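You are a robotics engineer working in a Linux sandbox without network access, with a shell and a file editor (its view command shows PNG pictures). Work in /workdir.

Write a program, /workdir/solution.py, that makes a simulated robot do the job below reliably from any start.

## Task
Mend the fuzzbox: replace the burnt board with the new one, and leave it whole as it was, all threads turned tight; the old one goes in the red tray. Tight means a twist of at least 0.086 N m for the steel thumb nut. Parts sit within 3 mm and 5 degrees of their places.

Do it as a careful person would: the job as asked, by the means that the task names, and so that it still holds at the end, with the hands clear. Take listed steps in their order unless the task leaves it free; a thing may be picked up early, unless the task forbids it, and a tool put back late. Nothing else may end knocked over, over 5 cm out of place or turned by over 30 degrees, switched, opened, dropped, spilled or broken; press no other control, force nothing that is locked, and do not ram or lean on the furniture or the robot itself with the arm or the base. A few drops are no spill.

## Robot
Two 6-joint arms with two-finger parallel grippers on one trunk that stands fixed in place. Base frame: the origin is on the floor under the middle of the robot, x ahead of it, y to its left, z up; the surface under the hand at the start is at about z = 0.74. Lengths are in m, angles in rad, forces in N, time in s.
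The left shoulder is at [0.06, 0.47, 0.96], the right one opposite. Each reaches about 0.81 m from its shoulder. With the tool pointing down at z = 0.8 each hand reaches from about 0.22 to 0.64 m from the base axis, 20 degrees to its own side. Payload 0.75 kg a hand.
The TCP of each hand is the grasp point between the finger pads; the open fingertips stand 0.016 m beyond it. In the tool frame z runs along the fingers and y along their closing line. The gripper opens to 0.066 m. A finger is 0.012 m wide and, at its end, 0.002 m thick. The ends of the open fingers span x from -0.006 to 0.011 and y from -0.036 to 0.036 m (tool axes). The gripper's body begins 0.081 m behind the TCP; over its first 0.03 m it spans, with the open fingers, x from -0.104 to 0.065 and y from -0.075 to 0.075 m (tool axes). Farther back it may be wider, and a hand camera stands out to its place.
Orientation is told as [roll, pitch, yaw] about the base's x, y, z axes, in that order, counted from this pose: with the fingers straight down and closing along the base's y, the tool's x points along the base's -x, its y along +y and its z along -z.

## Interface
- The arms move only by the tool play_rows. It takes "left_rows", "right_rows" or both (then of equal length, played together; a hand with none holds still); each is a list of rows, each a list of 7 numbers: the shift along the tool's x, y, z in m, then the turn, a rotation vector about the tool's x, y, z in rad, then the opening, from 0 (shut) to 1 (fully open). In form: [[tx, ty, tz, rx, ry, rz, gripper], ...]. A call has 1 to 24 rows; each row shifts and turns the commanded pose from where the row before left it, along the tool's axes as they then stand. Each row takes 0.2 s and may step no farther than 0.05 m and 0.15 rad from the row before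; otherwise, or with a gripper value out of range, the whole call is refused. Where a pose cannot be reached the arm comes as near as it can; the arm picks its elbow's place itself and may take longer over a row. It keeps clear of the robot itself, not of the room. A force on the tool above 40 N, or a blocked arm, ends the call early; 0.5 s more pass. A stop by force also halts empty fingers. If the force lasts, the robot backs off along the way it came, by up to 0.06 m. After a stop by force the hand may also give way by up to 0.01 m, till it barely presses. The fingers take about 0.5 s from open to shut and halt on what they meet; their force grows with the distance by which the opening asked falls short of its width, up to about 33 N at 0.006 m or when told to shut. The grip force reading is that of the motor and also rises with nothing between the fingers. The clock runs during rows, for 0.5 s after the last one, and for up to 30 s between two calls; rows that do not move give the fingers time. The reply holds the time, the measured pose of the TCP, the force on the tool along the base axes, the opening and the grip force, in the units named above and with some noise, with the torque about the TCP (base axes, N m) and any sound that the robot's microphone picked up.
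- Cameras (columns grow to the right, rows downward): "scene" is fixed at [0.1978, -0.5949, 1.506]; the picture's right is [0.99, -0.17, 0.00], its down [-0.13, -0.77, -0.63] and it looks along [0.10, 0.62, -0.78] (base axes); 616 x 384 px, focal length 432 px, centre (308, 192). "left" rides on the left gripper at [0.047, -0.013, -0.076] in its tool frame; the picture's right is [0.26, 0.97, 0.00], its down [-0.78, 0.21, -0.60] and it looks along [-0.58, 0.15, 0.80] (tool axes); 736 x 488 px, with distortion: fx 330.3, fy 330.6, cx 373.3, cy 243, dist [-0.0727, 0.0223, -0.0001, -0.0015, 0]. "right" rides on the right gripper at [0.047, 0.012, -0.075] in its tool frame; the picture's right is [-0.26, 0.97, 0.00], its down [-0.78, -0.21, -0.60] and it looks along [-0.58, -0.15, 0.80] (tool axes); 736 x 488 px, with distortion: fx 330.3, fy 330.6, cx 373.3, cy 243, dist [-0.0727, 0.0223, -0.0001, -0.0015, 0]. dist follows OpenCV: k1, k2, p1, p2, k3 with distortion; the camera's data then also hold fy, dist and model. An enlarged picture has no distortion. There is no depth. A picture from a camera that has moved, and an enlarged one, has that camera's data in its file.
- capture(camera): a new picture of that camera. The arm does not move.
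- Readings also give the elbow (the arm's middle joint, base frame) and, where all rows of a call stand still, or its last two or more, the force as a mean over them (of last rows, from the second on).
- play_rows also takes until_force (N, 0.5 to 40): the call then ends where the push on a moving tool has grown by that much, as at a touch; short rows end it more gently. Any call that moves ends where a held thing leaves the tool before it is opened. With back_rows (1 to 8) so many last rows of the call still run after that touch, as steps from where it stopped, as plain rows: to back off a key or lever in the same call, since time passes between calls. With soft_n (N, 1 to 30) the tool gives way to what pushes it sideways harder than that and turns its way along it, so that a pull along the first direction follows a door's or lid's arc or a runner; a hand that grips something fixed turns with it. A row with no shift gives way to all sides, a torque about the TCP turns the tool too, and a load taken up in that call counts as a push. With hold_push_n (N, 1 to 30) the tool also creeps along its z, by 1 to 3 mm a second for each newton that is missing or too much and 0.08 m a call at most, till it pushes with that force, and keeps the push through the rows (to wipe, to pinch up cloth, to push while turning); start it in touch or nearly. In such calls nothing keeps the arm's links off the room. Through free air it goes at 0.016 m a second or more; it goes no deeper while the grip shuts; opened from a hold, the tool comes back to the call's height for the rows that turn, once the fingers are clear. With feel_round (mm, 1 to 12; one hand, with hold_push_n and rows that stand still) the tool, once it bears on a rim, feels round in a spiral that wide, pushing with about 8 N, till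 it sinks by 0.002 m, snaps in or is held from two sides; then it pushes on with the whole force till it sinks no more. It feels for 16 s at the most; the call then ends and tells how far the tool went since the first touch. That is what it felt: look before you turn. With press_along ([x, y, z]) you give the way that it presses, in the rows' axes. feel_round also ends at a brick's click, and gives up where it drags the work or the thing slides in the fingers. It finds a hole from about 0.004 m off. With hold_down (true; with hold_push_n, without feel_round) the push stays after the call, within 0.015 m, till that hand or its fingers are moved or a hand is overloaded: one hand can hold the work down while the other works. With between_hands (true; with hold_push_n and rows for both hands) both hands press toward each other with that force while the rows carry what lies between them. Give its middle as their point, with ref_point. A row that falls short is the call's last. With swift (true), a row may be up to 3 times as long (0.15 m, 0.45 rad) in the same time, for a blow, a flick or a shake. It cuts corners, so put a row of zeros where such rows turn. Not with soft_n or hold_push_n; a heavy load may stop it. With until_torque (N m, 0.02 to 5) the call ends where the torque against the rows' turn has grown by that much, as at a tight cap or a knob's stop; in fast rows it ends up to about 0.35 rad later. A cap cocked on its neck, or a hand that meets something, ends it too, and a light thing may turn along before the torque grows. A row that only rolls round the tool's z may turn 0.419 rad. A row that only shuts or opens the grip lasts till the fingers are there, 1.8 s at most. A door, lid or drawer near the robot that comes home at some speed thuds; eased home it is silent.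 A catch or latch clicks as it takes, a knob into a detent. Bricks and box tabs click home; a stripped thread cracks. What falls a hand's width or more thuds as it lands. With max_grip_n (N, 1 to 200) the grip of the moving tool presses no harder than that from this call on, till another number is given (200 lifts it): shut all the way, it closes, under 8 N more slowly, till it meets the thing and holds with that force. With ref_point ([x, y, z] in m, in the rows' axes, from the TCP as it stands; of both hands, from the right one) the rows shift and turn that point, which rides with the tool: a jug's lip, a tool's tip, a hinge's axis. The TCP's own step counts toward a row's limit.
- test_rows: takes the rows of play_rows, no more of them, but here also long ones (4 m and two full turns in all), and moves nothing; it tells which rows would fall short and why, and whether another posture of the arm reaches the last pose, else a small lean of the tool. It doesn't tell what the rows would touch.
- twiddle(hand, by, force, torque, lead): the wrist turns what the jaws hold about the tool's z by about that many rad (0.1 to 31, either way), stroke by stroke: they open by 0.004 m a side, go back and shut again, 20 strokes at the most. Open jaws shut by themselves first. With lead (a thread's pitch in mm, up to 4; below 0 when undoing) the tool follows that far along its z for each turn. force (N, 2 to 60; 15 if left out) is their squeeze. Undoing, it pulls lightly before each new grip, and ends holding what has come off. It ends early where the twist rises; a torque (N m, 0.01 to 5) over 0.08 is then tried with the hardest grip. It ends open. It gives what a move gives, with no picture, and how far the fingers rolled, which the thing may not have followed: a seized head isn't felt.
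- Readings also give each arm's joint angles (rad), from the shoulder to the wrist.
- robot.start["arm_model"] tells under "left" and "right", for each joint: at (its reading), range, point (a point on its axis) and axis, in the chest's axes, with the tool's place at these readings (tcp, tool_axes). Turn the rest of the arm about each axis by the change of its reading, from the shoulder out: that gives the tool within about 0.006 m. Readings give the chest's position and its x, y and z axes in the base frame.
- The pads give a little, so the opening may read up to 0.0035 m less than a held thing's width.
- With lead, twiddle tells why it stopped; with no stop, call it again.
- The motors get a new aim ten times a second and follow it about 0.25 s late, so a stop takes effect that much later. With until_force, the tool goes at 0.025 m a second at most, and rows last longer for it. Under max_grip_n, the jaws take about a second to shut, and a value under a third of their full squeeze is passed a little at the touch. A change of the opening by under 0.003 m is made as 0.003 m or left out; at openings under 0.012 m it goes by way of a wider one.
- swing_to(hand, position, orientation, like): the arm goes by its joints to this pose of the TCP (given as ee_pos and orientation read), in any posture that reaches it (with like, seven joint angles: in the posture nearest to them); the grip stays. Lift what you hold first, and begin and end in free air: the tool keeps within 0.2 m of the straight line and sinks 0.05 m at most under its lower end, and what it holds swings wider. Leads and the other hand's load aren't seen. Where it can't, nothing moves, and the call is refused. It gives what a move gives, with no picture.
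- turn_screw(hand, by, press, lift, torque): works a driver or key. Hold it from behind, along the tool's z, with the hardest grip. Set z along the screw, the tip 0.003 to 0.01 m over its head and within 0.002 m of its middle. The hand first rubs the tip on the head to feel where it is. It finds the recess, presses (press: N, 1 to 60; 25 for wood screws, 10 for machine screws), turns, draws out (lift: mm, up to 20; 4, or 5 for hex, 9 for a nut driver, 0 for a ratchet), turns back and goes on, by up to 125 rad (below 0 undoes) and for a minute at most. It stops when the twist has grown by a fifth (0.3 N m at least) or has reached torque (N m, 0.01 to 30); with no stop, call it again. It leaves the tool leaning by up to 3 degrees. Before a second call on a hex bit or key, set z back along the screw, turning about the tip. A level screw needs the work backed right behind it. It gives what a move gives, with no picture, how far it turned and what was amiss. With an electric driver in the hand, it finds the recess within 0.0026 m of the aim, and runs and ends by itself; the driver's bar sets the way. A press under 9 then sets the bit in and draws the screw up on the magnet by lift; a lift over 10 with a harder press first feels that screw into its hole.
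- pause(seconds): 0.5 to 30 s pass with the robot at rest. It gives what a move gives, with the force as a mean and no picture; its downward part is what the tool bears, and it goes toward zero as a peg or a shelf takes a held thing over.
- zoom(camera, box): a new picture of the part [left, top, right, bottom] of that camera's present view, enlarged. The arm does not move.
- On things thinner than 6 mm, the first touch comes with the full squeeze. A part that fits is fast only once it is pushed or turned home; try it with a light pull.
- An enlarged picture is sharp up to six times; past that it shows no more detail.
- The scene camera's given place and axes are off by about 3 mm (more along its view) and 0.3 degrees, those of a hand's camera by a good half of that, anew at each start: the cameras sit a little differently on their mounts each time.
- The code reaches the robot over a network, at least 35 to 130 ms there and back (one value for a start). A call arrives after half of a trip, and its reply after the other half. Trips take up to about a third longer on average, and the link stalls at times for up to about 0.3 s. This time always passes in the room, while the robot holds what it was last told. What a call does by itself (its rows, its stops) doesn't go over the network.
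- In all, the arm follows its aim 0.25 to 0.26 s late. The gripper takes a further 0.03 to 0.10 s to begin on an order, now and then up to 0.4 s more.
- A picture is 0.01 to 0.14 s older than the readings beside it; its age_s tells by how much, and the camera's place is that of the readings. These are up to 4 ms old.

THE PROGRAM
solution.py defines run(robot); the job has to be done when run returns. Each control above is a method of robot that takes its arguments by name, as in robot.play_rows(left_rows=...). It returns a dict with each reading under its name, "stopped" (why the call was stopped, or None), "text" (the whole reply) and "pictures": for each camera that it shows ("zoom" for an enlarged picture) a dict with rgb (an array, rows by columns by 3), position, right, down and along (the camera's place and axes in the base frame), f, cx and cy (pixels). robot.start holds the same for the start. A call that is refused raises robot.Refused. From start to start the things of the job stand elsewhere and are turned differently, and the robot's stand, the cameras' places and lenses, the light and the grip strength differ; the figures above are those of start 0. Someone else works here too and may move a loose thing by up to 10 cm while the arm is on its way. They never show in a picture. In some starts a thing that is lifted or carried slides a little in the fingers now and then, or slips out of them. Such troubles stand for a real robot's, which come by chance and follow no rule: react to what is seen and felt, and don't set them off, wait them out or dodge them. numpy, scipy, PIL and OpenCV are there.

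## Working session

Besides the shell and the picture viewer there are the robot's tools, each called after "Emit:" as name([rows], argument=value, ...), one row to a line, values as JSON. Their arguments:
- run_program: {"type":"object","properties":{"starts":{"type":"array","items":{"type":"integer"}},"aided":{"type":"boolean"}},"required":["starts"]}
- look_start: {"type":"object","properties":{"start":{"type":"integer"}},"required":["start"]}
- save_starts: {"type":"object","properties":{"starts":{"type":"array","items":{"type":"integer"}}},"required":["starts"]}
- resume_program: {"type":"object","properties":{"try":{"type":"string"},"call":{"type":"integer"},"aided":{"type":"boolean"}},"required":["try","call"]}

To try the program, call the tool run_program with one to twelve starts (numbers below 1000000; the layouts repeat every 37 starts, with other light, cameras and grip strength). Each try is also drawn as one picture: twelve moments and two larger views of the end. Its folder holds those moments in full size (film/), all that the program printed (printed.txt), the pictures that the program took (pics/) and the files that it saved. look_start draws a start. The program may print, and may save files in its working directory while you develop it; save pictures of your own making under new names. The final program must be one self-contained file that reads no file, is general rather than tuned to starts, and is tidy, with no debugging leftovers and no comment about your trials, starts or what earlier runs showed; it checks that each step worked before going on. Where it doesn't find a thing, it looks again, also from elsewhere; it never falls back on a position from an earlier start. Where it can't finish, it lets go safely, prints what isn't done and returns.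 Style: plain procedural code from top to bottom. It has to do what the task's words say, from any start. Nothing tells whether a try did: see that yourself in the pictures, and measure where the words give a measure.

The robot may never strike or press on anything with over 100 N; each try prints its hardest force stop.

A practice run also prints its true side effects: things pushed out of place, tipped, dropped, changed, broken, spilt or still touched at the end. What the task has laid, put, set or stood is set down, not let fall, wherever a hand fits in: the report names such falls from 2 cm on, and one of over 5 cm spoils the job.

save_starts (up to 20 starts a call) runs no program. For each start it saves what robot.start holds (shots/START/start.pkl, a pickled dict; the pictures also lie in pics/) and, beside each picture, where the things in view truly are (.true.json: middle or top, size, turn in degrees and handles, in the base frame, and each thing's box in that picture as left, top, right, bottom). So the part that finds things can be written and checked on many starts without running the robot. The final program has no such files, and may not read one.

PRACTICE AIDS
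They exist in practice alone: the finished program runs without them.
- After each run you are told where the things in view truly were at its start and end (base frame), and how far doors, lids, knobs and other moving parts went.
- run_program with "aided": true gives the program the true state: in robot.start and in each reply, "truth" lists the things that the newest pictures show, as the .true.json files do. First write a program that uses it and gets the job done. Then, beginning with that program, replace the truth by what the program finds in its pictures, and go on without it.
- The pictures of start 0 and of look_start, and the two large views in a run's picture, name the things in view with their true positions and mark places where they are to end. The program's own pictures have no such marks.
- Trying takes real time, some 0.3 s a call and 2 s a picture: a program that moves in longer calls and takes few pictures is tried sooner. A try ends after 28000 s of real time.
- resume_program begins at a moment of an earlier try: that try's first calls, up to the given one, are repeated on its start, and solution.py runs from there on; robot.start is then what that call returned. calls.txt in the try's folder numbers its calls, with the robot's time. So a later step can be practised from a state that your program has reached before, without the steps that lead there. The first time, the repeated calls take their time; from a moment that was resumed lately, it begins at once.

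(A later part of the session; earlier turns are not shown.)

Emit:
run_program(starts=[1,2,18,19,20,21,24,26], aided=true)

```text
start 1: the program ran to its end; ended at 1886 s after 1127 calls; force stops 0; side effects: none; picture: runs/049_start1/film.png
truly, at the start (base frame, m): fuzzbox case middle [0.339, -0.075, 0.769], turned -105.0 degrees; fuzzbox cover middle [0.339, -0.075, 0.793], turned -105.0 degrees; new board middle [0.336, 0.152, 0.756], turned -120.0 degrees; steel thumb nut middle [0.34, -0.016, 0.789], turned -105.0 degrees; steel thumb nut middle [0.311, -0.126, 0.789], turned -105.0 degrees; cream pedal knob middle [0.382, -0.061, 0.793], turned -105.0 degrees; cream pedal knob middle [0.37, -0.107, 0.793], turned -105.0 degrees; red tray top [0.323, -0.363, 0.744], turned -94.0 degrees; blue spares tray middle [0.336, 0.152, 0.746], turned -120.0 degrees; fuzzbox leaflet middle [0.614, -0.067, 0.873], turned -84.0 degrees; red tray middle [0.323, -0.363, 0.752], turned -94.0 degrees; yellow patch lead middle [0.641, -0.41, 0.748]; yellow plug middle [0.621, -0.516, 0.751], turned 0.0 degrees; black cable mat middle [0.68, -0.435, 0.742], turned -90.0 degrees; yellow plug middle [0.661, -0.516, 0.751], turned 0.0 degrees
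truly, at the end (base frame, m): fuzzbox case middle [0.359, -0.048, 0.769], turned -107.0 degrees; fuzzbox cover middle [0.306, 0.349, 0.753], turned -89.0 degrees; new board middle [0.338, 0.151, 0.756], turned -120.0 degrees; steel thumb nut middle [0.447, -0.279, 0.746], turned 71.0 degrees; cream pedal knob middle [0.309, -0.228, 0.748], turned -89.0 degrees; cream pedal knob middle [0.38, -0.231, 0.748], turned -120.0 degrees; burnt board middle [0.326, -0.371, 0.756], turned -180.0 degrees; red tray top [0.327, -0.368, 0.744], turned -90.0 degrees; red tray middle [0.327, -0.368, 0.752], turned -90.0 degrees; blue spares tray middle [0.336, 0.153, 0.746], turned -120.0 degrees; yellow patch lead middle [0.641, -0.41, 0.748]; yellow plug middle [0.621, -0.516, 0.751], turned 0.0 degrees; red patch lead middle [0.642, 0.28, 0.748]
Trouble: the burnt board slipped out of the fingers

start 2: the program ran to its end; ended at 1575 s after 923 calls; force stops 0; side effects: fuzz burnt was dropped, not set down; picture: runs/049_start2/film.png
truly, at the start (base frame, m): fuzzbox case middle [0.444, -0.02, 0.769], turned -105.0 degrees; fuzzbox cover middle [0.444, -0.02, 0.793], turned -105.0 degrees; new board middle [0.366, 0.285, 0.756], turned -127.0 degrees; steel thumb nut middle [0.445, 0.039, 0.789], turned -105.0 degrees; steel thumb nut middle [0.416, -0.071, 0.789], turned -105.0 degrees; cream pedal knob middle [0.487, -0.007, 0.793], turned -105.0 degrees; cream pedal knob middle [0.475, -0.053, 0.793], turned -105.0 degrees; red tray top [0.493, -0.293, 0.744], turned -116.0 degrees; red tray middle [0.493, -0.293, 0.752], turned -116.0 degrees; blue spares tray middle [0.366, 0.285, 0.746], turned -127.0 degrees; fuzzbox leaflet middle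 [0.692, -0.022, 0.873], turned -91.0 degrees
truly, at the end (base frame, m): fuzzbox case middle [0.396, -0.022, 0.769], turned -104.0 degrees; fuzzbox cover middle [0.411, 0.127, 0.773], turned -112.0 degrees; new board middle [0.366, 0.288, 0.756], turned -128.0 degrees; steel thumb nut middle [0.325, 0.133, 0.746], turned 119.0 degrees; steel thumb nut middle [0.346, -0.316, 0.746], turned 75.0 degrees; cream pedal knob middle [0.344, -0.226, 0.748], turned -89.0 degrees; cream pedal knob middle [0.296, -0.162, 0.748], turned -92.0 degrees; burnt board middle [0.329, -0.129, 0.752], turned -1.0 degrees; red tray top [0.493, -0.293, 0.744], turned -116.0 degrees; blue spares tray middle [0.367, 0.286, 0.746], turned -128.0 degrees; red tray middle [0.493, -0.293, 0.752], turned -116.0 degrees
Trouble: the cover was not found
Trouble: the cover was not found
Trouble: the right hand met something on its way down
Trouble: the right hand met something on its way down

start 18: the program ran to its end; ended at 1579 s after 996 calls; force stops 0; side effects: none; picture: runs/049_start18/film.png
truly, at the start (base frame, m): fuzzbox case middle [0.32, -0.033, 0.769], turned -115.0 degrees; fuzzbox cover middle [0.32, -0.033, 0.793], turned -115.0 degrees; new board middle [0.387, 0.217, 0.756], turned -114.0 degrees; steel thumb nut middle [0.331, 0.025, 0.789], turned -115.0 degrees; steel thumb nut middle [0.283, -0.078, 0.789], turned -115.0 degrees; cream pedal knob middle [0.365, -0.027, 0.793], turned -115.0 degrees; cream pedal knob middle [0.344, -0.071, 0.793], turned -115.0 degrees; red tray top [0.351, -0.284, 0.744], turned -68.0 degrees; blue spares tray middle [0.387, 0.217, 0.746], turned -114.0 degrees; fuzzbox leaflet middle [0.592, 0.001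, 0.873], turned -92.0 degrees; red tray middle [0.351, -0.284, 0.752], turned -68.0 degrees
truly, at the end (base frame, m): fuzzbox case middle [0.357, -0.042, 0.769], turned -114.0 degrees; fuzzbox cover middle [0.254, 0.424, 0.753], turned -64.0 degrees; new board middle [0.395, 0.216, 0.756], turned -113.0 degrees; steel thumb nut middle [0.267, 0.09, 0.746], turned 137.0 degrees; steel thumb nut middle [0.371, -0.426, 0.746], turned 31.0 degrees; cream pedal knob middle [0.27, -0.168, 0.748], turned -82.0 degrees; cream pedal knob middle [0.29, -0.428, 0.748], turned -145.0 degrees; burnt board middle [0.361, -0.282, 0.756], turned 22.0 degrees; red tray top [0.351, -0.285, 0.744], turned -68.0 degrees; red tray middle [0.351, -0.285, 0.752], turned -68.0 degrees; blue spares tray middle [0.387, 0.218, 0.746], turned -114.0 degrees; red plug middle [0.621, 0.436, 0.751], turned 0.0 degrees; red patch lead middle [0.642, 0.33, 0.748]; yellow patch lead middle [0.641, -0.36, 0.748]; red plug middle [0.661, 0.436, 0.751], turned 0.0 degrees; grey cable mat middle [0.68, 0.355, 0.742], turned -90.0 degrees
Trouble: the cover is no longer where it was
Trouble: the left hand met something on its way down
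Trouble: the right hand met something on its way down

start 19: the program ran to its end; ended at 2011 s after 1199 calls; force stops 0; side effects: none; picture: runs/049_start19/film.png
truly, at the start (base frame, m): fuzzbox case middle [0.382, -0.059, 0.769], turned -79.0 degrees; fuzzbox cover middle [0.382, -0.059, 0.793], turned -79.0 degrees; new board middle [0.346, 0.239, 0.756], turned -68.0 degrees; steel thumb nut middle [0.357, -0.006, 0.789], turned -79.0 degrees; steel thumb nut middle [0.379, -0.117, 0.789], turned -79.0 degrees; cream pedal knob middle [0.414, -0.028, 0.793], turned -79.0 degrees; cream pedal knob middle [0.424, -0.075, 0.793], turned -79.0 degrees; red tray top [0.273, -0.281, 0.744], turned -74.0 degrees; red tray middle [0.273, -0.281, 0.752], turned -74.0 degrees; fuzzbox leaflet middle [0.592, -0.028, 0.873], turned -90.0 degrees; yellow patch lead middle [0.641, -0.36, 0.748]; yellow plug middle [0.621, -0.466, 0.751], turned 0.0 degrees; black cable mat middle [0.68, -0.385, 0.742], turned -90.0 degrees; blue spares tray middle [0.346, 0.239, 0.746], turned -68.0 degrees; green patch lead middle [0.719, -0.36, 0.748]; yellow plug middle [0.661, -0.466, 0.751], turned 0.0 degrees
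truly, at the end (base frame, m): fuzzbox case middle [0.387, -0.04, 0.769], turned -100.0 degrees; fuzzbox cover middle [0.313, 0.43, 0.753], turned -98.0 degrees; new board middle [0.353, -0.047, 0.759], turned -100.0 degrees; steel thumb nut middle [0.265, 0.11, 0.746], turned 107.0 degrees; steel thumb nut middle [0.407, -0.37, 0.746], turned 64.0 degrees; cream pedal knob middle [0.383, -0.22, 0.748], turned -82.0 degrees; cream pedal knob middle [0.403, -0.295, 0.748], turned -130.0 degrees; burnt board middle [0.321, -0.194, 0.764], turned -132.0 degrees; red tray top [0.273, -0.281, 0.744], turned -74.0 degrees; red tray middle [0.273, -0.281, 0.752], turned -74.0 degrees; blue spares tray middle [0.346, 0.238, 0.746], turned -68.0 degrees; red plug middle [0.621, 0.436, 0.751], turned 0.0 degrees; yellow plug middle [0.621, -0.466, 0.751], turned 0.0 degrees; yellow patch lead middle [0.641, -0.36, 0.748]; red patch lead middle [0.642, 0.33, 0.748]; red plug middle [0.661, 0.436, 0.751], turned 0.0 degrees
Trouble: the right hand met something on its way down
Trouble: the right hand met something on its way down
Trouble: the new board slipped out of the fingers
Trouble: the new board was not found

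start 20: the program ran to its end; ended at 1450 s after 957 calls; force stops 0; side effects: none; picture: runs/049_start20/film.png
truly, at the start (base frame, m): fuzzbox case middle [0.38, 0.014, 0.769], turned -67.0 degrees; fuzzbox cover middle [0.38, 0.014, 0.793], turned -67.0 degrees; new board middle [0.319, 0.315, 0.756], turned -82.0 degrees; steel thumb nut middle [0.345, 0.06, 0.789], turned -67.0 degrees; steel thumb nut middle [0.39, -0.044, 0.789], turned -67.0 degrees; cream pedal knob middle [0.406, 0.051, 0.793], turned -67.0 degrees; cream pedal knob middle [0.425, 0.007, 0.793], turned -67.0 degrees; red tray top [0.347, -0.288, 0.744], turned -98.0 degrees; red tray middle [0.347, -0.288, 0.752], turned -98.0 degrees; blue spares tray middle [0.319, 0.315, 0.746], turned -82.0 degrees; fuzzbox leaflet middle [0.668, 0.027, 0.873], turned -83.0 degrees
truly, at the end (base frame, m): fuzzbox case middle [0.391, 0.017, 0.769], turned -93.0 degrees; fuzzbox cover middle [0.47, 0.423, 0.753], turned -59.0 degrees; steel thumb nut middle [0.422, 0.192, 0.746], turned 106.0 degrees; cream pedal knob middle [0.345, 0.193, 0.748], turned -106.0 degrees; cream pedal knob middle [0.326, -0.153, 0.748], turned -87.0 degrees; burnt board middle [0.345, -0.288, 0.756], turned 171.0 degrees; red tray top [0.347, -0.287, 0.744], turned -98.0 degrees; red tray middle [0.347, -0.287, 0.752], turned -98.0 degrees; blue spares tray middle [0.32, 0.315, 0.746], turned -82.0 degrees; yellow plug middle [0.671, -0.416, 0.751], turned 0.0 degrees; yellow patch lead middle [0.691, -0.31, 0.748]; red plug middle [0.671, 0.486, 0.751], turned 0.0 degrees; red patch lead middle [0.692, 0.38, 0.748]; yellow plug middle [0.711, -0.416, 0.751], turned 0.0 degrees
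Trouble: the left hand was stopped: stopped in row 12 (left hand): the held thing left the tool; the commanded pose is now the measured one
Trouble: the fingers missed the new board
Trouble: the fingers missed the new board
Trouble: the fingers missed the burnt board

start 21: the program ran to its end; ended at 1505 s after 899 calls; force stops 0; side effects: none; picture: runs/049_start21/film.png
truly, at the start (base frame, m): fuzzbox case middle [0.397, 0.016, 0.769], turned -92.0 degrees; fuzzbox cover middle [0.397, 0.016, 0.793], turned -92.0 degrees; new board middle [0.384, 0.346, 0.756], turned -64.0 degrees; steel thumb nut middle [0.385, 0.073, 0.789], turned -92.0 degrees; steel thumb nut middle [0.381, -0.041, 0.789], turned -92.0 degrees; cream pedal knob middle [0.436, 0.038, 0.793], turned -92.0 degrees; cream pedal knob middle [0.434, -0.01, 0.793], turned -92.0 degrees; red tray top [0.447, -0.277, 0.744], turned -80.0 degrees; blue spares tray middle [0.384, 0.346, 0.746], turned -64.0 degrees; red tray middle [0.447, -0.277, 0.752], turned -80.0 degrees; fuzzbox leaflet middle [0.663, 0.028, 0.873], turned -82.0 degrees; red patch lead middle [0.692, 0.38, 0.748]; red plug middle [0.671, 0.486, 0.751], turned 0.0 degrees
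truly, at the end (base frame, m): fuzzbox case middle [0.394, 0.015, 0.769], turned -94.0 degrees; fuzzbox cover middle [0.488, 0.535, 0.753], turned -61.0 degrees; new board middle [0.381, 0.345, 0.756], turned -64.0 degrees; steel thumb nut middle [0.394, 0.184, 0.746], turned 109.0 degrees; steel thumb nut middle [0.322, -0.262, 0.746], turned 118.0 degrees; cream pedal knob middle [0.324, -0.179, 0.748], turned -92.0 degrees; burnt board middle [0.377, -0.064, 0.776], turned -94.0 degrees; red tray top [0.447, -0.277, 0.744], turned -80.0 degrees; blue spares tray middle [0.384, 0.346, 0.746], turned -64.0 degrees; red tray middle [0.447, -0.277, 0.752], turned -80.0 degrees; yellow plug middle [0.671, -0.416, 0.751], turned 0.0 degrees; red plug middle [0.671, 0.486, 0.751], turned 0.0 degrees; yellow patch lead middle [0.691, -0.31, 0.748]
Trouble: the cover is no longer where it was
Trouble: the right hand met something on its way down
Trouble: the right hand met something on its way down

start 24: the program ran to its end; ended at 1613 s after 1031 calls; force stops 0; side effects: none; picture: runs/049_start24/film.png
truly, at the start (base frame, m): fuzzbox case middle [0.425, 0.023, 0.769], turned -80.0 degrees; fuzzbox cover middle [0.425, 0.023, 0.793], turned -80.0 degrees; new board middle [0.393, 0.258, 0.756], turned -86.0 degrees; steel thumb nut middle [0.401, 0.076, 0.789], turned -80.0 degrees; steel thumb nut middle [0.421, -0.036, 0.789], turned -80.0 degrees; cream pedal knob middle [0.458, 0.053, 0.793], turned -80.0 degrees; cream pedal knob middle [0.467, 0.005, 0.793], turned -80.0 degrees; red tray top [0.414, -0.281, 0.744], turned -94.0 degrees; red tray middle [0.414, -0.281, 0.752], turned -94.0 degrees; blue spares tray middle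 [0.393, 0.258, 0.746], turned -86.0 degrees; fuzzbox leaflet middle [0.658, 0.019, 0.873], turned -91.0 degrees; yellow patch lead middle [0.691, -0.31, 0.748]; yellow plug middle [0.671, -0.416, 0.751], turned 0.0 degrees
truly, at the end (base frame, m): fuzzbox case middle [0.396, 0.027, 0.769], turned -96.0 degrees; new board middle [0.393, 0.263, 0.756], turned -85.0 degrees; steel thumb nut middle [0.288, 0.151, 0.746], turned 114.0 degrees; steel thumb nut middle [0.294, -0.212, 0.746], turned 125.0 degrees; cream pedal knob middle [0.275, 0.227, 0.748], turned -81.0 degrees; cream pedal knob middle [0.342, -0.148, 0.748], turned -91.0 degrees; burnt board middle [0.416, -0.282, 0.756], turned 176.0 degrees; red tray top [0.414, -0.281, 0.744], turned -94.0 degrees; red tray middle [0.414, -0.281, 0.752], turned -94.0 degrees; blue spares tray middle [0.394, 0.261, 0.746], turned -86.0 degrees; yellow plug middle [0.671, -0.416, 0.751], turned 0.0 degrees

start 26: the program ran to its end; ended at 1594 s after 944 calls; force stops 0; side effects: fuzz cover on the floor; picture: runs/049_start26/film.png
truly, at the start (base frame, m): fuzzbox case middle [0.479, 0.078, 0.769], turned -107.0 degrees; fuzzbox cover middle [0.479, 0.078, 0.793], turned -107.0 degrees; new board middle [0.501, 0.405, 0.756], turned -123.0 degrees; steel thumb nut middle [0.482, 0.137, 0.789], turned -107.0 degrees; steel thumb nut middle [0.449, 0.028, 0.789], turned -107.0 degrees; cream pedal knob middle [0.522, 0.09, 0.793], turned -107.0 degrees; cream pedal knob middle [0.508, 0.044, 0.793], turned -107.0 degrees; red tray top [0.5, -0.195, 0.744], turned -68.0 degrees; red tray middle [0.5, -0.195, 0.752], turned -68.0 degrees; blue spares tray middle [0.501, 0.405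, 0.746], turned -123.0 degrees
truly, at the end (base frame, m): fuzzbox case middle [0.401, 0.043, 0.769], turned -105.0 degrees; fuzzbox cover middle [0.277, 0.327, 0.013], turned 86.0 degrees; new board middle [0.503, 0.405, 0.756], turned -124.0 degrees; steel thumb nut middle [0.425, 0.536, 0.746], turned 149.0 degrees; steel thumb nut middle [0.341, -0.153, 0.746], turned 70.0 degrees; cream pedal knob middle [0.346, 0.393, 0.748], turned -48.0 degrees; cream pedal knob middle [0.383, 0.467, 0.748], turned -65.0 degrees; burnt board middle [0.499, -0.197, 0.756], turned -159.0 degrees; red tray top [0.5, -0.195, 0.744], turned -68.0 degrees; blue spares tray middle [0.502, 0.404, 0.746], turned -123.0 degrees; red tray middle [0.5, -0.195, 0.752], turned -68.0 degrees
Trouble: the fingers missed the cover
Trouble: the fingers missed the cover
```

```bash
cd /workdir/runs; for d in 049*; do echo "## $d"; grep "^DROP\|^RESULT\|^LIE\|TROUBLE" $d/log.txt | cut -c1-170; done
```

```text
## 049_start1
DROP the burnt board from [ 0.086 -0.011  0.029] to [ 0.088 -0.014 -0.012] [0.345, -0.131, 0.772] tilt 43 views [558, 561, 564]
LIE the burnt board slant -0.07 0.68 [ 0.3559 -0.1279  0.7616] -1.9381831213284704
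RESULT the burnt board True 550 641
DROP the burnt board from [ 0.003 -0.022  0.043] to [ 0.006 -0.051 -0.018] [0.321, -0.044, 0.766] tilt 34 views [666, 669, 672]
LIE the burnt board slant -0.22 -0.03 [ 0.3396 -0.0488  0.758 ] -1.7415377761820574
TROUBLE recover the burnt board slipped out of the fingers
LIE the burnt board slant -0.24 -0.00 [ 0.3387 -0.321   0.7527] -3.0679237127995815
RESULT the burnt board True 658 787
DROP the new board from [-0.003 -0.021  0.029] to [-0.005 -0.031 -0.018] [0.342, -0.036, 0.766] tilt 0 views [811, 814, 817]
LIE the new board slant -0.01 0.00 [ 0.3518 -0.0398  0.7536] -1.712011139171107
RESULT the new board True 803 855
DROP the new board from [-0.121 -0.047  0.031] to [-0.12  -0.052 -0.027] [0.338, 0.081, 0.757] tilt 0 views [879, 882, 885]
LIE the new board slant -0.00 -0.00 [0.3472 0.0772 0.7439] -1.9236069520957493
RESULT the new board True 871 923
DROP the cover from [-0.171 -0.055  0.029] to [-0.159 -0.068 -0.008] [0.328, 0.122, 0.776] tilt 15 views [947, 950, 953]
LIE the cover slant 0.12 0.23 [0.3387 0.1202 0.7663] -1.5970406271256117
RESULT the cover True 939 991
DROP the cover from [-0.129 -0.04   0.031] to [-0.133 -0.049  0.003] [0.343, 0.093, 0.787] tilt 6 views [1015, 1018, 1021]
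LIE the cover slant -0.02 -0.10 [0.3523 0.0878 0.7771] -1.6543308300954154
RESULT the cover True 1007 1059
DROP the cover from [-0.202 -0.062  0.027] to [-0.209 -0.078 -0.007] [0.325, 0.172, 0.777] tilt 17 views [1083, 1086, 1089]
LIE the cover slant 0.26 -0.14 [0.3367 0.1669 0.7677] -1.5961062030683388
RESULT the cover True 1075 1127
## 049_start18
DROP the cover from [-0.154 -0.07   0.029] to [-0.143 -0.064 -0.022] [0.35, 0.119, 0.764] tilt 9 views [563, 566, 569]
LIE the cover slant -0.01 0.16 [0.3536 0.1265 0.7553] -1.5492039882418105
RESULT the cover True 555 608
TROUBLE <lambda> the cover is no longer where it was
TROUBLE <lambda> the left hand met something on its way down
DROP the burnt board from [0.15  0.022 0.021] to [ 0.152  0.008 -0.034] [0.339, -0.185, 0.752] tilt 0 views [661, 664, 667]
LIE the burnt board slant -0.01 0.03 [ 0.3457 -0.1802  0.74  ] -2.8705556725147288
RESULT the burnt board True 653 708
DROP the burnt board from [ 0.043 -0.008  0.026] to [ 0.035 -0.005 -0.008] [0.358, -0.069, 0.778] tilt 38 views [732, 735, 738]
LIE the burnt board slant -0.32 0.37 [ 0.3887 -0.065   0.7338] 2.8349648147458026
TROUBLE recover the right hand met something on its way down
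LIE the burnt board slant 0.09 0.24 [ 0.3665 -0.0481  0.7535] 1.4563665404027903
RESULT the burnt board True 724 858
DROP the new board from [-0.156 -0.039  0.013] to [-0.16  -0.049 -0.031] [0.369, 0.131, 0.755] tilt 6 views [882, 885, 888]
LIE the new board slant -0.04 0.09 [0.3733 0.138  0.7437] -2.2348228958581062
RESULT the new board True 874 926
DROP the new board from [-0.001 -0.023  0.047] to [ 0.009 -0.032 -0.025] [0.339, -0.036, 0.761] tilt 0 views [951, 954, 957]
LIE the new board slant -0.02 0.00 [ 0.3455 -0.0301  0.7487] -1.9833770844272332
RESULT the new board True 943 996
## 049_start19
DROP the burnt board from [ 0.087 -0.036  0.029] to [ 0.113 -0.022 -0.032] [0.349, -0.156, 0.752] tilt 0 views [561, 564, 567]
LIE the burnt board slant 0.22 0.07 [ 0.3615 -0.1704  0.7352] -2.3628726980395234
RESULT the burnt board True 553 644
DROP the burnt board from [ 0.172 -0.049  0.004] to [ 0.156 -0.042 -0.02 ] [0.322, -0.195, 0.764] tilt 21 views [669, 672, 675]
LIE the burnt board slant 0.05 -0.36 [ 0.3287 -0.2099  0.744 ] -2.3758453676268667
TROUBLE recover the right hand met something on its way down
LIE the burnt board slant -0.32 -0.34 [ 0.3327 -0.2098  0.7496] -2.345560820001979
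TROUBLE recover the right hand met something on its way down
RESULT the burnt board False 660 794
DROP the new board from [-0.016 -0.025  0.027] to [-0.024 -0.043 -0.015] [0.349, -0.017, 0.769] tilt 26 views [821, 824, 827]
LIE the new board slant 0.32 0.23 [ 0.3658 -0.0239  0.7575] -1.65675410515402
RESULT the new board True 813 866
DROP the new board from [ 0.    -0.025  0.044] to [-0.003 -0.056 -0.017] [0.333, -0.036, 0.767] tilt 38 views [891, 894, 897]
LIE the new board slant 0.92 0.10 [ 0.3589 -0.0464  0.7554] -1.7998704559928926
TROUBLE recover the new board slipped out of the fingers
TROUBLE recover the new board was not found
RESULT the new board False 883 988
DROP the cover from [-0.175 -0.055  0.03 ] to [-0.18  -0.069 -0.021] [0.348, 0.141, 0.763] tilt 6 views [1014, 1017, 1020]
LIE the cover slant -0.06 0.10 [0.3624 0.1333 0.7532] -1.681808630385654
RESULT the cover True 1006 1059
DROP the cover from [-0.089 -0.027  0.03 ] to [-0.114 -0.056  0.001] [0.351, 0.074, 0.785] tilt 21 views [1084, 1087, 1090]
LIE the cover slant 0.23 -0.28 [0.3668 0.0619 0.7764] -1.7286898281869894
RESULT the cover True 1076 1129
DROP the cover from [-0.086 -0.028  0.029] to [-0.121 -0.055 -0.002] [0.353, 0.081, 0.782] tilt 25 views [1154, 1157, 1160]
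LIE the cover slant -0.00 -0.43 [0.3664 0.0682 0.7736] -1.6837341033496038
RESULT the cover True 1146 1199
## 049_start2
DROP the new board from [-0.145 -0.056  0.026] to [-0.149 -0.059 -0.032] [0.369, 0.134, 0.752] tilt 0 views [556, 559, 562]
LIE the new board slant -0.02 -0.01 [0.368  0.1352 0.7394] -1.9264445649574862
RESULT the new board True 548 600
DROP the new board from [-0.185 -0.072 -0.006] to [-0.192 -0.073 -0.03 ] [0.364, 0.179, 0.754] tilt 12 views [625, 628, 631]
LIE the new board slant -0.21 0.01 [0.361  0.1817 0.7418] -2.554576608140577
RESULT the new board True 616 669
DROP the cover from [-0.127 -0.02   0.035] to [-0.132 -0.014 -0.004] [0.41, 0.109, 0.78] tilt 22 views [693, 696, 699]
TROUBLE recover the cover was not found
TROUBLE recover the cover was not found
RESULT the cover False 685 773
DROP the burnt board from [ 0.071 -0.005  0.03 ] to [ 0.117 -0.047 -0.032] [0.329, -0.129, 0.752] tilt 0 views [799, 802, 805]
LIE the burnt board slant -0.02 -0.06 [0.3888 0.026  0.7338] 2.9446338082186654
TROUBLE recover the right hand met something on its way down
LIE the burnt board slant -0.04 0.01 [0.3897 0.0264 0.7356] 2.944386756963916
TROUBLE recover the right hand met something on its way down
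RESULT the burnt board False 791 921
## 049_start20
TROUBLE take_off_cover the left hand was stopped: stopped in row 12 (left hand): the held thing left the tool; the commanded pose is now the measured one
LIE the cover slant -0.00 0.00 [0.3783 0.0074 0.7831] -1.6424451555861976
DROP the new board from [-0.142 -0.052  0.03 ] to [-0.151 -0.088 -0.031] [0.301, 0.164, 0.752] tilt 180 views [594, 597, 600]
LIE the new board slant -0.00 0.00 [0.2914 0.1571 0.747 ] -1.7488844655805602
TROUBLE recover the fingers missed the new board
LIE the new board slant -0.00 0.01 [0.2915 0.1571 0.7469] -1.749296829880434
TROUBLE recover the fingers missed the new board
RESULT the new board False 586 654
DROP the cover from [-0.135  0.001  0.033] to [-0.151  0.01  -0.006] [0.399, 0.157, 0.777] tilt 13 views [684, 687, 690]
LIE the cover slant -0.05 -0.23 [0.3893 0.1463 0.7672] -1.4363836453130483
RESULT the cover True 676 729
DROP the cover from [-0.287 -0.002 -0.001] to [-0.297  0.004 -0.021] [0.403, 0.303, 0.762] tilt 7 views [754, 757, 760]
LIE the cover slant -0.12 0.03 [0.3958 0.2938 0.7522] -1.2524400945447791
RESULT the cover True 745 798
DROP the cover from [-0.167 -0.     0.035] to [-0.175  0.026 -0.017] [0.417, 0.18, 0.766] tilt 9 views [823, 826, 829]
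LIE the cover slant -0.06 0.14 [0.4068 0.1724 0.7564] -1.3816782572758453
RESULT the cover True 815 868
DROP the burnt board from [ 0.13  -0.025  0.031] to [ 0.157  0.015 -0.031] [0.383, -0.15, 0.752] tilt 180 views [892, 895, 898]
LIE the burnt board slant -0.00 0.01 [ 0.3673 -0.159   0.7473] -2.8730762921294066
RESULT the burnt board True 884 941
TROUBLE <lambda> the fingers missed the burnt board
## 049_start21
DROP the cover from [-0.048 -0.001  0.032] to [-0.053  0.003  0.023] [0.398, 0.063, 0.807] tilt 13 views [522, 525, 528]
LIE the cover slant -0.19 -0.14 [0.3937 0.0576 0.797 ] -1.613706411887394
RESULT the cover True 514 567
DROP the cover from [-0.344 -0.014  0.001] to [-0.35  -0.016 -0.008] [0.4, 0.36, 0.776] tilt 17 views [592, 595, 598]
LIE the cover slant -0.30 -0.03 [0.3971 0.3551 0.7666] -1.2377574232085182
RESULT the cover True 583 636
TROUBLE <lambda> the cover is no longer where it was
DROP the burnt board from [ 0.127 -0.009  0.033] to [ 0.113 -0.004 -0.032] [0.379, -0.102, 0.752] tilt 0 views [668, 671, 674]
LIE the burnt board slant -0.05 0.05 [ 0.3726 -0.1078  0.7315] -2.6487948785030033
RESULT the burnt board True 660 751
DROP the burnt board from [ 0.061 -0.016  0.031] to [ 0.075 -0.009 -0.008] [0.377, -0.064, 0.776] tilt 63 views [776, 779, 782]
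LIE the burnt board slant -0.21 0.04 [0.3802 0.0581 0.7406] -0.06720393494741071
TROUBLE recover the right hand met something on its way down
LIE the burnt board slant -0.27 -0.03 [0.3796 0.0571 0.7424] -0.09369533166441504
TROUBLE recover the right hand met something on its way down
RESULT the burnt board False 768 897
## 049_start24
DROP the cover from [-0.183 -0.055  0.031] to [-0.188 -0.061 -0.012] [0.363, 0.216, 0.772] tilt 15 views [565, 568, 571]
LIE the cover slant 0.24 0.08 [0.3716 0.2123 0.7634] -1.6403311308302797
RESULT the cover True 557 609
DROP the cover from [-0.114 -0.034  0.03 ] to [-0.124 -0.041  0.003] [0.376, 0.15, 0.787] tilt 21 views [634, 637, 640]
LIE the cover slant -0.06 -0.35 [0.38   0.1429 0.7784] -1.66681755324357
RESULT the cover True 626 679
DROP the cover from [-0.004 -0.002  0.028] to [-0.004 -0.004  0.009] [0.399, 0.027, 0.793] tilt 0 views [704, 707, 710]
LIE the cover slant 0.00 0.00 [0.4023 0.0233 0.7838] -1.6842466242083063
RESULT the cover True 696 749
DROP the burnt board from [ 0.016 -0.019  0.028] to [ 0.008 -0.009 -0.018] [0.393, 0.015, 0.766] tilt 13 views [774, 777, 780]
LIE the burnt board slant 0.00 -0.23 [0.3955 0.008  0.7543] -1.6977746741880422
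RESULT the burnt board True 766 822
DROP the burnt board from [ 0.002 -0.022  0.046] to [-0.003 -0.022 -0.018] [0.381, 0.028, 0.766] tilt 2 views [847, 850, 853]
LIE the burnt board slant 0.00 0.03 [0.3841 0.0231 0.7537] -1.580016099450086
RESULT the burnt board True 839 895
DROP the new board from [-0.043 -0.022  0.029] to [-0.017 -0.036 -0.025] [0.369, 0.043, 0.759] tilt 0 views [919, 922, 925]
LIE the new board slant -0.01 0.01 [0.3726 0.0385 0.7471] -1.639859153473286
RESULT the new board True 911 963
DROP the new board from [-0.086 -0.025  0.03 ] to [-0.121 -0.05  -0.032] [0.367, 0.148, 0.752] tilt 0 views [987, 990, 993]
LIE the new board slant 0.00 -0.00 [0.3719 0.1446 0.7398] -2.6212941060847577
RESULT the new board True 979 1031
## 049_start26
DROP the new board from [-0.136 -0.055  0.034] to [-0.147 -0.049 -0.019] [0.394, 0.199, 0.764] tilt 25 views [568, 571, 574]
LIE the new board slant 0.00 0.43 [0.3971 0.2072 0.7526] -1.605849915936222
RESULT the new board True 560 613
DROP the new board from [-0.057 -0.036  0.031] to [-0.054 -0.042  0.002] [0.377, 0.108, 0.785] tilt 0 views [638, 641, 644]
LIE the new board slant -0.00 -0.00 [0.3799 0.1107 0.7722] -1.9528891468505973
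RESULT the new board True 630 683
DROP the cover from [-0.035 -0.007  0.033] to [-0.031 -0.012  0.024] [0.401, 0.078, 0.807] tilt 13 views [707, 710, 713]
LIE the cover slant 0.21 0.05 [0.4063 0.0811 0.7977] -1.6241904138893162
RESULT the cover True 699 751
DROP the cover from [-0.126 -0.036  0.034] to [-0.128 -0.041 -0.002] [0.397, 0.179, 0.781] tilt 21 views [775, 778, 781]
LIE the cover slant -0.05 -0.36 [0.4013 0.1781 0.7715] -1.0526329281331572
RESULT the cover True 767 819
DROP the cover from [-0.003 -0.003  0.042] to [-0.24  -0.195 -0.77 ] [0.277, 0.327, 0.013] tilt 0 views [843, 846, 849]
LIE the cover slant -0.01 0.00 [0.4041 0.0452 0.7794] -1.8379009303868656
TROUBLE recover the fingers missed the cover
LIE the cover slant -0.01 0.01 [0.4042 0.0449 0.7793] -1.8380928919658057
TROUBLE recover the fingers missed the cover
RESULT the cover False 835 939
```

```bash
cd /workdir/dev; wc -l parts/*; cat parts/10_head.py parts/30_arm.py
```

```text
  104 parts/10_head.py
  120 parts/20_shapes.py
  265 parts/30_arm.py
  141 parts/40_vis.py
  288 parts/50_find.py
  192 parts/60_hand.py
  432 parts/70_job.py
 1542 total
"""Mend the fuzzbox: take it apart, swap the board and put it together again.

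Poses are 4 x 4 matrices in the base frame. A thing's shape is a list of convex
solids, whose outlines are fitted to the edges in the hand cameras' pictures.
"""
from itertools import product
from types import SimpleNamespace

import cv2
import numpy as np
from numpy.linalg import inv, norm
from scipy.optimize import differential_evolution, least_squares
from scipy.spatial.transform import Rotation

X, Y, Z = np.eye(3)
DOWN = np.diag([-1.0, 1.0, -1.0])  # tool axes with the fingers straight down
JOINTS = [0, 1, 3, 4, 5, 6]
STICTION = np.array([0.0045, 0.013, 0.007, 0.002, 0.003, 0.005])  # rad that a joint trails its command
STIFFNESS = np.array([80.0, 245.0, 215.0, 58.0, 92.0, 40.0])  # N m for each rad that it is held back
REACH = 0.565  # shoulder to wrist, with the elbow still well bent
WRIST = 0.2  # wrist to TCP
TIP = 0.016  # TCP to fingertips
PINCH = np.array([0.002, 0, 0.010])  # where the pads take hold, in tool axes
NEAREST = 0.28  # least x at which a hand gets down to the table beside the robot's stand
SPAN = 0.066  # full opening
TABLE = 0.74
DECK = TABLE + 0.043  # top face of the cover on the closed box
THREAD = 0.0046  # how far a nut rises before it is free
LEAD = 0.0008 / (2 * np.pi)  # and how far for each rad
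TIGHT = 0.086  # twist at which a nut counts as tight
STROKE = 5.5  # turn of the wrist for each grip on a nut
TRAVEL = 0.865  # height of an empty hand between places


# ---------------------------------------------------------------- geometry

def turn(vector):
    return cv2.Rodrigues(np.asarray(vector, float))[0]


def turn_vector(matrix):
    return Rotation.from_matrix(matrix[:3, :3]).as_rotvec()


def frame(place=(0, 0, 0), axes=None):
    pose = np.eye(4)
    pose[:3, 3] = place
    if axes is not None:
        pose[:3, :3] = axes
    return pose


def level(place, yaw=0.0):
    return frame(place, turn(yaw * Z))


def yaw_of(pose):
    return np.arctan2(pose[1, 0], pose[0, 0])


def wrap(angle):
    return (angle + np.pi) % (2 * np.pi) - np.pi


def nearest_angle(angles, wanted):
    return min(angles, key=lambda angle: abs(wrap(angle - wanted)))


def carry(pose, points):
    return np.asarray(points, float) @ pose[:3, :3].T + pose[:3, 3]


def difference(pose, other):
    """Shift and turn vector that lead from other to pose."""
    return np.r_[pose[:3, 3] - other[:3, 3], turn_vector(pose @ inv(other))]


def nudge(pose, change):
    return frame(pose[:3, 3] + change[:3], turn(change[3:]) @ pose[:3, :3])


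def raised(pose, height):
    return frame(height * Z) @ pose


def prism(plan, *heights):
    return np.array([[x, y, z] for z in heights for x, y in plan])


def circle(radius, x=0.0, y=0.0):
    return [(x + radius * np.cos(a), y + radius * np.sin(a)) for a in np.arange(32) * np.pi / 16]


def oblong(length, width, radius=0.0, x=0.0, y=0.0):
    arc = np.linspace(0, np.pi / 2, 4 if radius else 1)
    return [(x + i * (length / 2 - radius * (1 - np.cos(a))), y + j * (width / 2 - radius * (1 - np.sin(a))))
            for i in (-1, 1) for j in (-1, 1) for a in arc]


def require(condition, trouble):
    if not condition:
        raise RuntimeError(trouble)


# ---------------------------------------------------------------- arms

def new_arm(robot, name, box):
    """Everything known of one arm. fix holds what calibration finds: offsets of
    the six joints, a shift of the base, and a shift and turn of the camera."""
    model, chest = robot.start["arm_model"][name], np.array(robot.start["chest position"])
    axes = np.array(model["axis"])[JOINTS]
    arm = SimpleNamespace(
        robot=robot, box=box, name=name, side=1 if name == "left" else -1, zero=np.array(model["at"])[JOINTS],
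        points=np.array(model["point"])[JOINTS] + chest, axes=axes / norm(axes, axis=1)[:, None],
        tool=frame(model["tcp"] + chest, Rotation.from_matrix(np.transpose(model["tool_axes"])).as_matrix()),
        ends=np.array(model["range"])[JOINTS, 1] - 0.01,
        fix=np.zeros(15), lead=np.zeros(6), sag=np.array([0, -0.014, -0.008, 0, 0, 0]), opening=SPAN,
        tips=np.zeros((0, 3)), bare=0, held=None, lying_low=False, snapped=False, at_rest=False)
    arm.mount = inv(read_pose(arm, robot.start)) @ camera_pose(robot.start["pictures"][name])
    take_readings(arm, robot.start)
    arm.command = chain(arm, arm.angles + arm.sag)[0]
    return arm


def read_pose(arm, reply):
    axes = Rotation.from_euler("xyz", reply[arm.name + "_orientation"]).as_matrix() @ DOWN
    return frame(reply[arm.name + "_ee_pos"], axes)


def camera_pose(picture):
    axes = np.transpose([picture[key] for key in ("right", "down", "along")])
    return frame(picture["position"], Rotation.from_matrix(axes).as_matrix())


def chain(arm, angles):
    """The tool's pose as the robot reckons it at these joint angles, and its Jacobian."""
    pose, points, axes = np.eye(4), [], []
    for point, axis, angle in zip(arm.points, arm.axes, angles - arm.zero):
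        points.append(carry(pose, point))
        axes.append(pose[:3, :3] @ axis)
        spin = turn(axis * angle)
        pose = pose @ frame(point - spin @ point, spin)
    pose = pose @ arm.tool
    return pose, np.hstack([np.cross(axes, pose[:3, 3] - points), axes]).T


def true_pose(arm, angles, fix):
    return frame(fix[6:9]) @ chain(arm, angles + fix[:6])[0]


def true_camera(arm, angles, fix):
    return true_pose(arm, angles, fix) @ nudge(arm.mount, fix[9:])


def angles_at(arm, reading, rough):
    """Joint angles near the rough ones that agree with a pose as it was read."""
    pose, rates = chain(arm, rough)
    weight = np.array([20, 20, 20, 2, 2, 2])
    rates = rates * weight[:, None]
    return rough + np.linalg.solve(rates.T @ rates + np.eye(6), rates.T @ (difference(reading, pose) * weight))


def angles_for(arm, goal, angles):
    """Joint angles that truly put the tool at goal, or as near as the elbow allows."""
    for _ in range(25):
        pose, rates = chain(arm, angles + arm.fix[:6])
        weight = np.array([1, 1, 1, 0.05, 0.05, 0.05])
        miss, rates = difference(goal, frame(arm.fix[6:9]) @ pose) * weight, rates * weight[:, None]
        step = np.linalg.lstsq(rates, miss, rcond=None)[0]
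        if angles[2] + step[2] < 0.42:
            bend, column = 0.42 - angles[2], rates[:, 2].copy()
            rates[:, 2] = 0
            step = np.linalg.lstsq(rates, miss - bend * column, rcond=None)[0]
            step[2] = bend
        angles = angles + step * 0.3 / max(0.3, np.abs(step).max())
        if np.abs(step).max() < 1e-4:
            break
    return angles


def take_readings(arm, reply):
    arm.angles = angles_at(arm, read_pose(arm, reply), np.array(reply[arm.name + "_joint angles"])[JOINTS])
    arm.pose = true_pose(arm, arm.angles, arm.fix)
    arm.width = reply[arm.name + "_gripper_width"]
    arm.snapped |= "snap" in reply["text"]


def play(arm, commands, **options):
    """Send these commanded poses, with more between them where a row would be too long."""
    rows = []
    for command in commands:
        start, way = arm.command, difference(command, arm.command)
        only_rolls = norm(way[:3]) + norm(np.cross(way[3:], start[:3, 2])) < 1e-7
        count = int(max(norm(way[:3]) / 0.048, norm(way[3:]) / (0.41 if only_rolls else 0.145))) + 1
        for share in np.arange(1, count + 1) / count:
            step = inv(arm.command) @ nudge(start, way * share)
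            rows.append(np.r_[step[:3, 3], turn_vector(step), arm.opening / SPAN].round(7).tolist())
            arm.command = nudge(start, way * share)
    arm.at_rest = False
    for first in range(0, len(rows), 24):
        reply = arm.robot.play_rows(**{arm.name + "_rows": rows[first:first + 24]}, **options)
        take_readings(arm, reply)
        if reply["stopped"]:
            for either in (arm, arm.other):
                take_readings(either, reply)
                either.command, either.at_rest = chain(either, either.angles + either.sag)[0], False
            require("torque grew" in reply["text"], f"the {arm.name} hand was stopped: {reply['stopped']}")
            break
        if "out of reach" in reply["text"]:
            arm.command = chain(arm, arm.angles + arm.sag + arm.lead)[0]
            break
    return reply


def line(arm, pose, goal, stride, easing=False):
    """Poses along the straight way to the goal, turning the way round that the wrist can follow."""
    spin = (facing(arm, goal) - facing(arm, pose)) * np.r_[0, 0, 0, Z]
    way = difference(nudge(goal, -spin), pose)
    count = int(max(norm(way[:3]) / stride, norm((way + spin)[3:]) / 0.12)) + 1
    shares = list(np.arange(1, count + 1) / count)
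    if easing and norm(way[:3]) > 0.008 * count:
        shares[-1:] = [1 - 0.4 / count, 1 - 0.12 / count, 1]
    return [nudge(nudge(pose, way * share), spin * share) for share in shares]


def move(arm, *goals, stride=0.03, free=True, **options):
    """Go through the goals in straight lines. Each joint's command runs ahead by its
    friction; in free air, what is missed at the end corrects the following moves."""
    angles, commands = arm.angles, []
    for start, goal in zip((arm.pose, *goals), goals):
        for pose in line(arm, start, goal, stride, goal is goals[-1]):
            following = angles_for(arm, pose, angles)
            arm.lead = np.clip(arm.lead + 2.5 * (following - angles), -STICTION, STICTION)
            angles = following
            commands.append(chain(arm, angles + arm.lead + arm.sag)[0])
    reply = play(arm, commands, **options)
    if free and np.abs(angles - arm.angles).max() < 0.04:
        arm.sag = arm.sag + 0.5 * (angles - arm.angles)
    return reply


def swing(arm, goal):
    """Go to the goal joint by joint, which also leads through a straight wrist and sets the command anew."""
    bearing = heading(arm, carry(goal, -WRIST * Z))
    twist = facing(arm, goal) - bearing
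    seeds = [np.array([-arm.side * bearing, 0.3, 1.8, 0, bend, arm.side * twist]) for bend in (1.0, -0.8)]
    angles = min((angles_for(arm, goal, seed) for seed in seeds), key=lambda found: abs(found[3]))
    path = [chain(arm, between + arm.sag)[0] for between in np.linspace(arm.angles, angles, 25)[1:]]
    orientation = Rotation.from_matrix(path[-1][:3, :3] @ DOWN).as_euler("xyz")
    arm.lead, arm.at_rest = np.zeros(6), False
    try:
        reply = arm.robot.swing_to(hand=arm.name, position=path[-1][:3, 3].tolist(), orientation=orientation.tolist(),
                                   like=np.insert(angles, 2, 0).tolist())
    except arm.robot.Refused:
        play(arm, path)
        return
    take_readings(arm, reply)
    arm.command = chain(arm, arm.angles)[0] if reply["stopped"] else path[-1]
    require(not reply["stopped"], f"the {arm.name} hand was stopped: {reply['stopped']}")


def grip(arm, opening, **options):
    arm.opening = min(opening, SPAN)
    return play(arm, [arm.command], **options)


def roll(arm, angle, pace=0.4, **options):
    """Turn the wrist alone, clockwise as seen from above."""
    angles = np.linspace(0, angle, int(abs(angle) / pace) + 2)[1:]
    return play(arm, [arm.command @ frame(axes=turn(between * Z)) for between in angles], **options)


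def bear(arm, angles, force, **options):
    """Push with this force on what holds the hand at these joint angles."""
    arm.lead = np.zeros(6)
    angles = angles + arm.sag + chain(arm, angles)[1][:3].T @ force / STIFFNESS
    command = chain(arm, np.minimum(angles, arm.ends))[0]
    way = difference(command, arm.command)
    count = int(norm(way[:3]) / 0.006) + 1
    return play(arm, [nudge(arm.command, way * k / count) for k in range(1, count + 1)], **options)


def heading(arm, place):
    """The yaw that points from the shoulder to this place."""
    away = place[:2] - arm.points[1][:2]
    return np.arctan2(away[1], away[0])


def facing(arm, pose):
    """The hand's yaw, counted so that the wrist's roll stays within its range."""
    bearing = heading(arm, carry(pose, -WRIST * Z))
    return bearing + wrap(np.arctan2(-pose[0, 1], pose[1, 1]) - bearing)


def stretch(arm, pose):
    return norm(carry(pose, -WRIST * Z) - arm.points[1] - arm.fix[6:9])


def best_arm(job, *poses):
    """The arm that gets to all of these poses most easily."""
    return min(job.arms, key=lambda arm: max(norm(pose[:2, 3] - arm.points[1][:2]) for pose in poses))


def hand_pose(place, yaw, lean=0.0, bank=0.0):
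    """Fingers down, the camera looking along yaw, the fingertips leant that way and banked to its left."""
    return frame(place, turn(yaw * Z) @ turn(bank * X) @ turn(-lean * Y) @ DOWN)


def skimming(arm, hand):
    """This pose of the hand at the height at which its load just clears the box, or the things beside it."""
    part, box = arm.held, arm.box
    underside = carry(hand @ part.in_hand, prism(oblong(*part.size), TABLE - part.level_z))
    outside = np.abs(carry(inv(box.pose), underside.mean(0))[:2]) - np.array(box.size) / 2
    gap = norm(np.maximum(outside, 0)) - norm(part.size) / 2
    return raised(hand, np.interp(gap, [0.02, 0.06], [DECK + 0.033, TABLE + 0.04]) - underside[:, 2].min())


def route_for_load(arm, goal):
    """A load stays low, so that it could not fall far, and near the robot, to pass in front of the leaflet."""
    corners = [arm.pose, goal]
    near, far = sorted(corners, key=lambda pose: pose[0, 3])
    surplus = far[0, 3] - max(near[0, 3], 0.38)
    if surplus > 0.02 and abs(far[1, 3] - near[1, 3]) > 0.1:
        corners.insert(1, frame(-surplus * X) @ far)
    poses = [pose for start, end in zip(corners, corners[1:]) for pose in line(arm, start, end, 0.015)]
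    return [skimming(arm, pose) for pose in [arm.pose] + poses]


def travel(arm, goal):
    """Go to the goal over the top of the work."""
    if norm(difference(goal, arm.pose) * [1, 1, 0, 0.1, 0.1, 0.1]) < 0.015:
        move(arm, goal)
    elif arm.held:
        move(arm, *route_for_load(arm, goal), goal, stride=0.016)
    else:
        move(arm, *[raised(pose, max(0.0, TRAVEL - pose[2, 3])) for pose in (arm.pose, goal)], goal)


def descend(arm, goal):
    """Go down to the goal as steeply as the pads slant."""
    up = Z - goal[2, 1] * goal[:3, 1]
    travel(arm, frame(0.03 * up) @ goal)
    for height in (0.016, 0.006, 0):
        move(arm, frame(height * up) @ goal, stride=0.004)
        require(arm.pose[2, 3] < goal[2, 3] + height + 0.007, f"the {arm.name} hand met something on its way down")


def rest(arm):
    """Take the hand out of the other one's way."""
    if arm.lying_low:
        bear(arm, arm.angles, 0 * Z)
        clear = raised(arm.pose @ frame(-0.08 * Z), 0.055)
        move(arm, raised(arm.pose, 0.01), raised(arm.pose @ frame(-0.05 * Z), 0.015), clear,
             frame([0, 0.08 * arm.side, 0.02]) @ clear, stride=0.015, free=False)
        arm.lying_low = False
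    elif arm.pose[2, 3] < TRAVEL:
        move(arm, raised(arm.pose, TRAVEL + 0.02 - arm.pose[2, 3]))
    if not arm.at_rest:
        if norm((arm.pose - arm.other.pose)[:3, 3]) < 0.15:
            move(arm, frame([0, 0.08 * arm.side, 0.03]) @ arm.pose, free=False)
        swing(arm, hand_pose([0.3, 0.38 * arm.side, 0.97], -0.4 * arm.side))
        arm.at_rest = True


def stand_back(job):
    for arm in sorted(job.arms, key=lambda either: either.lying_low):
        rest(arm)
```

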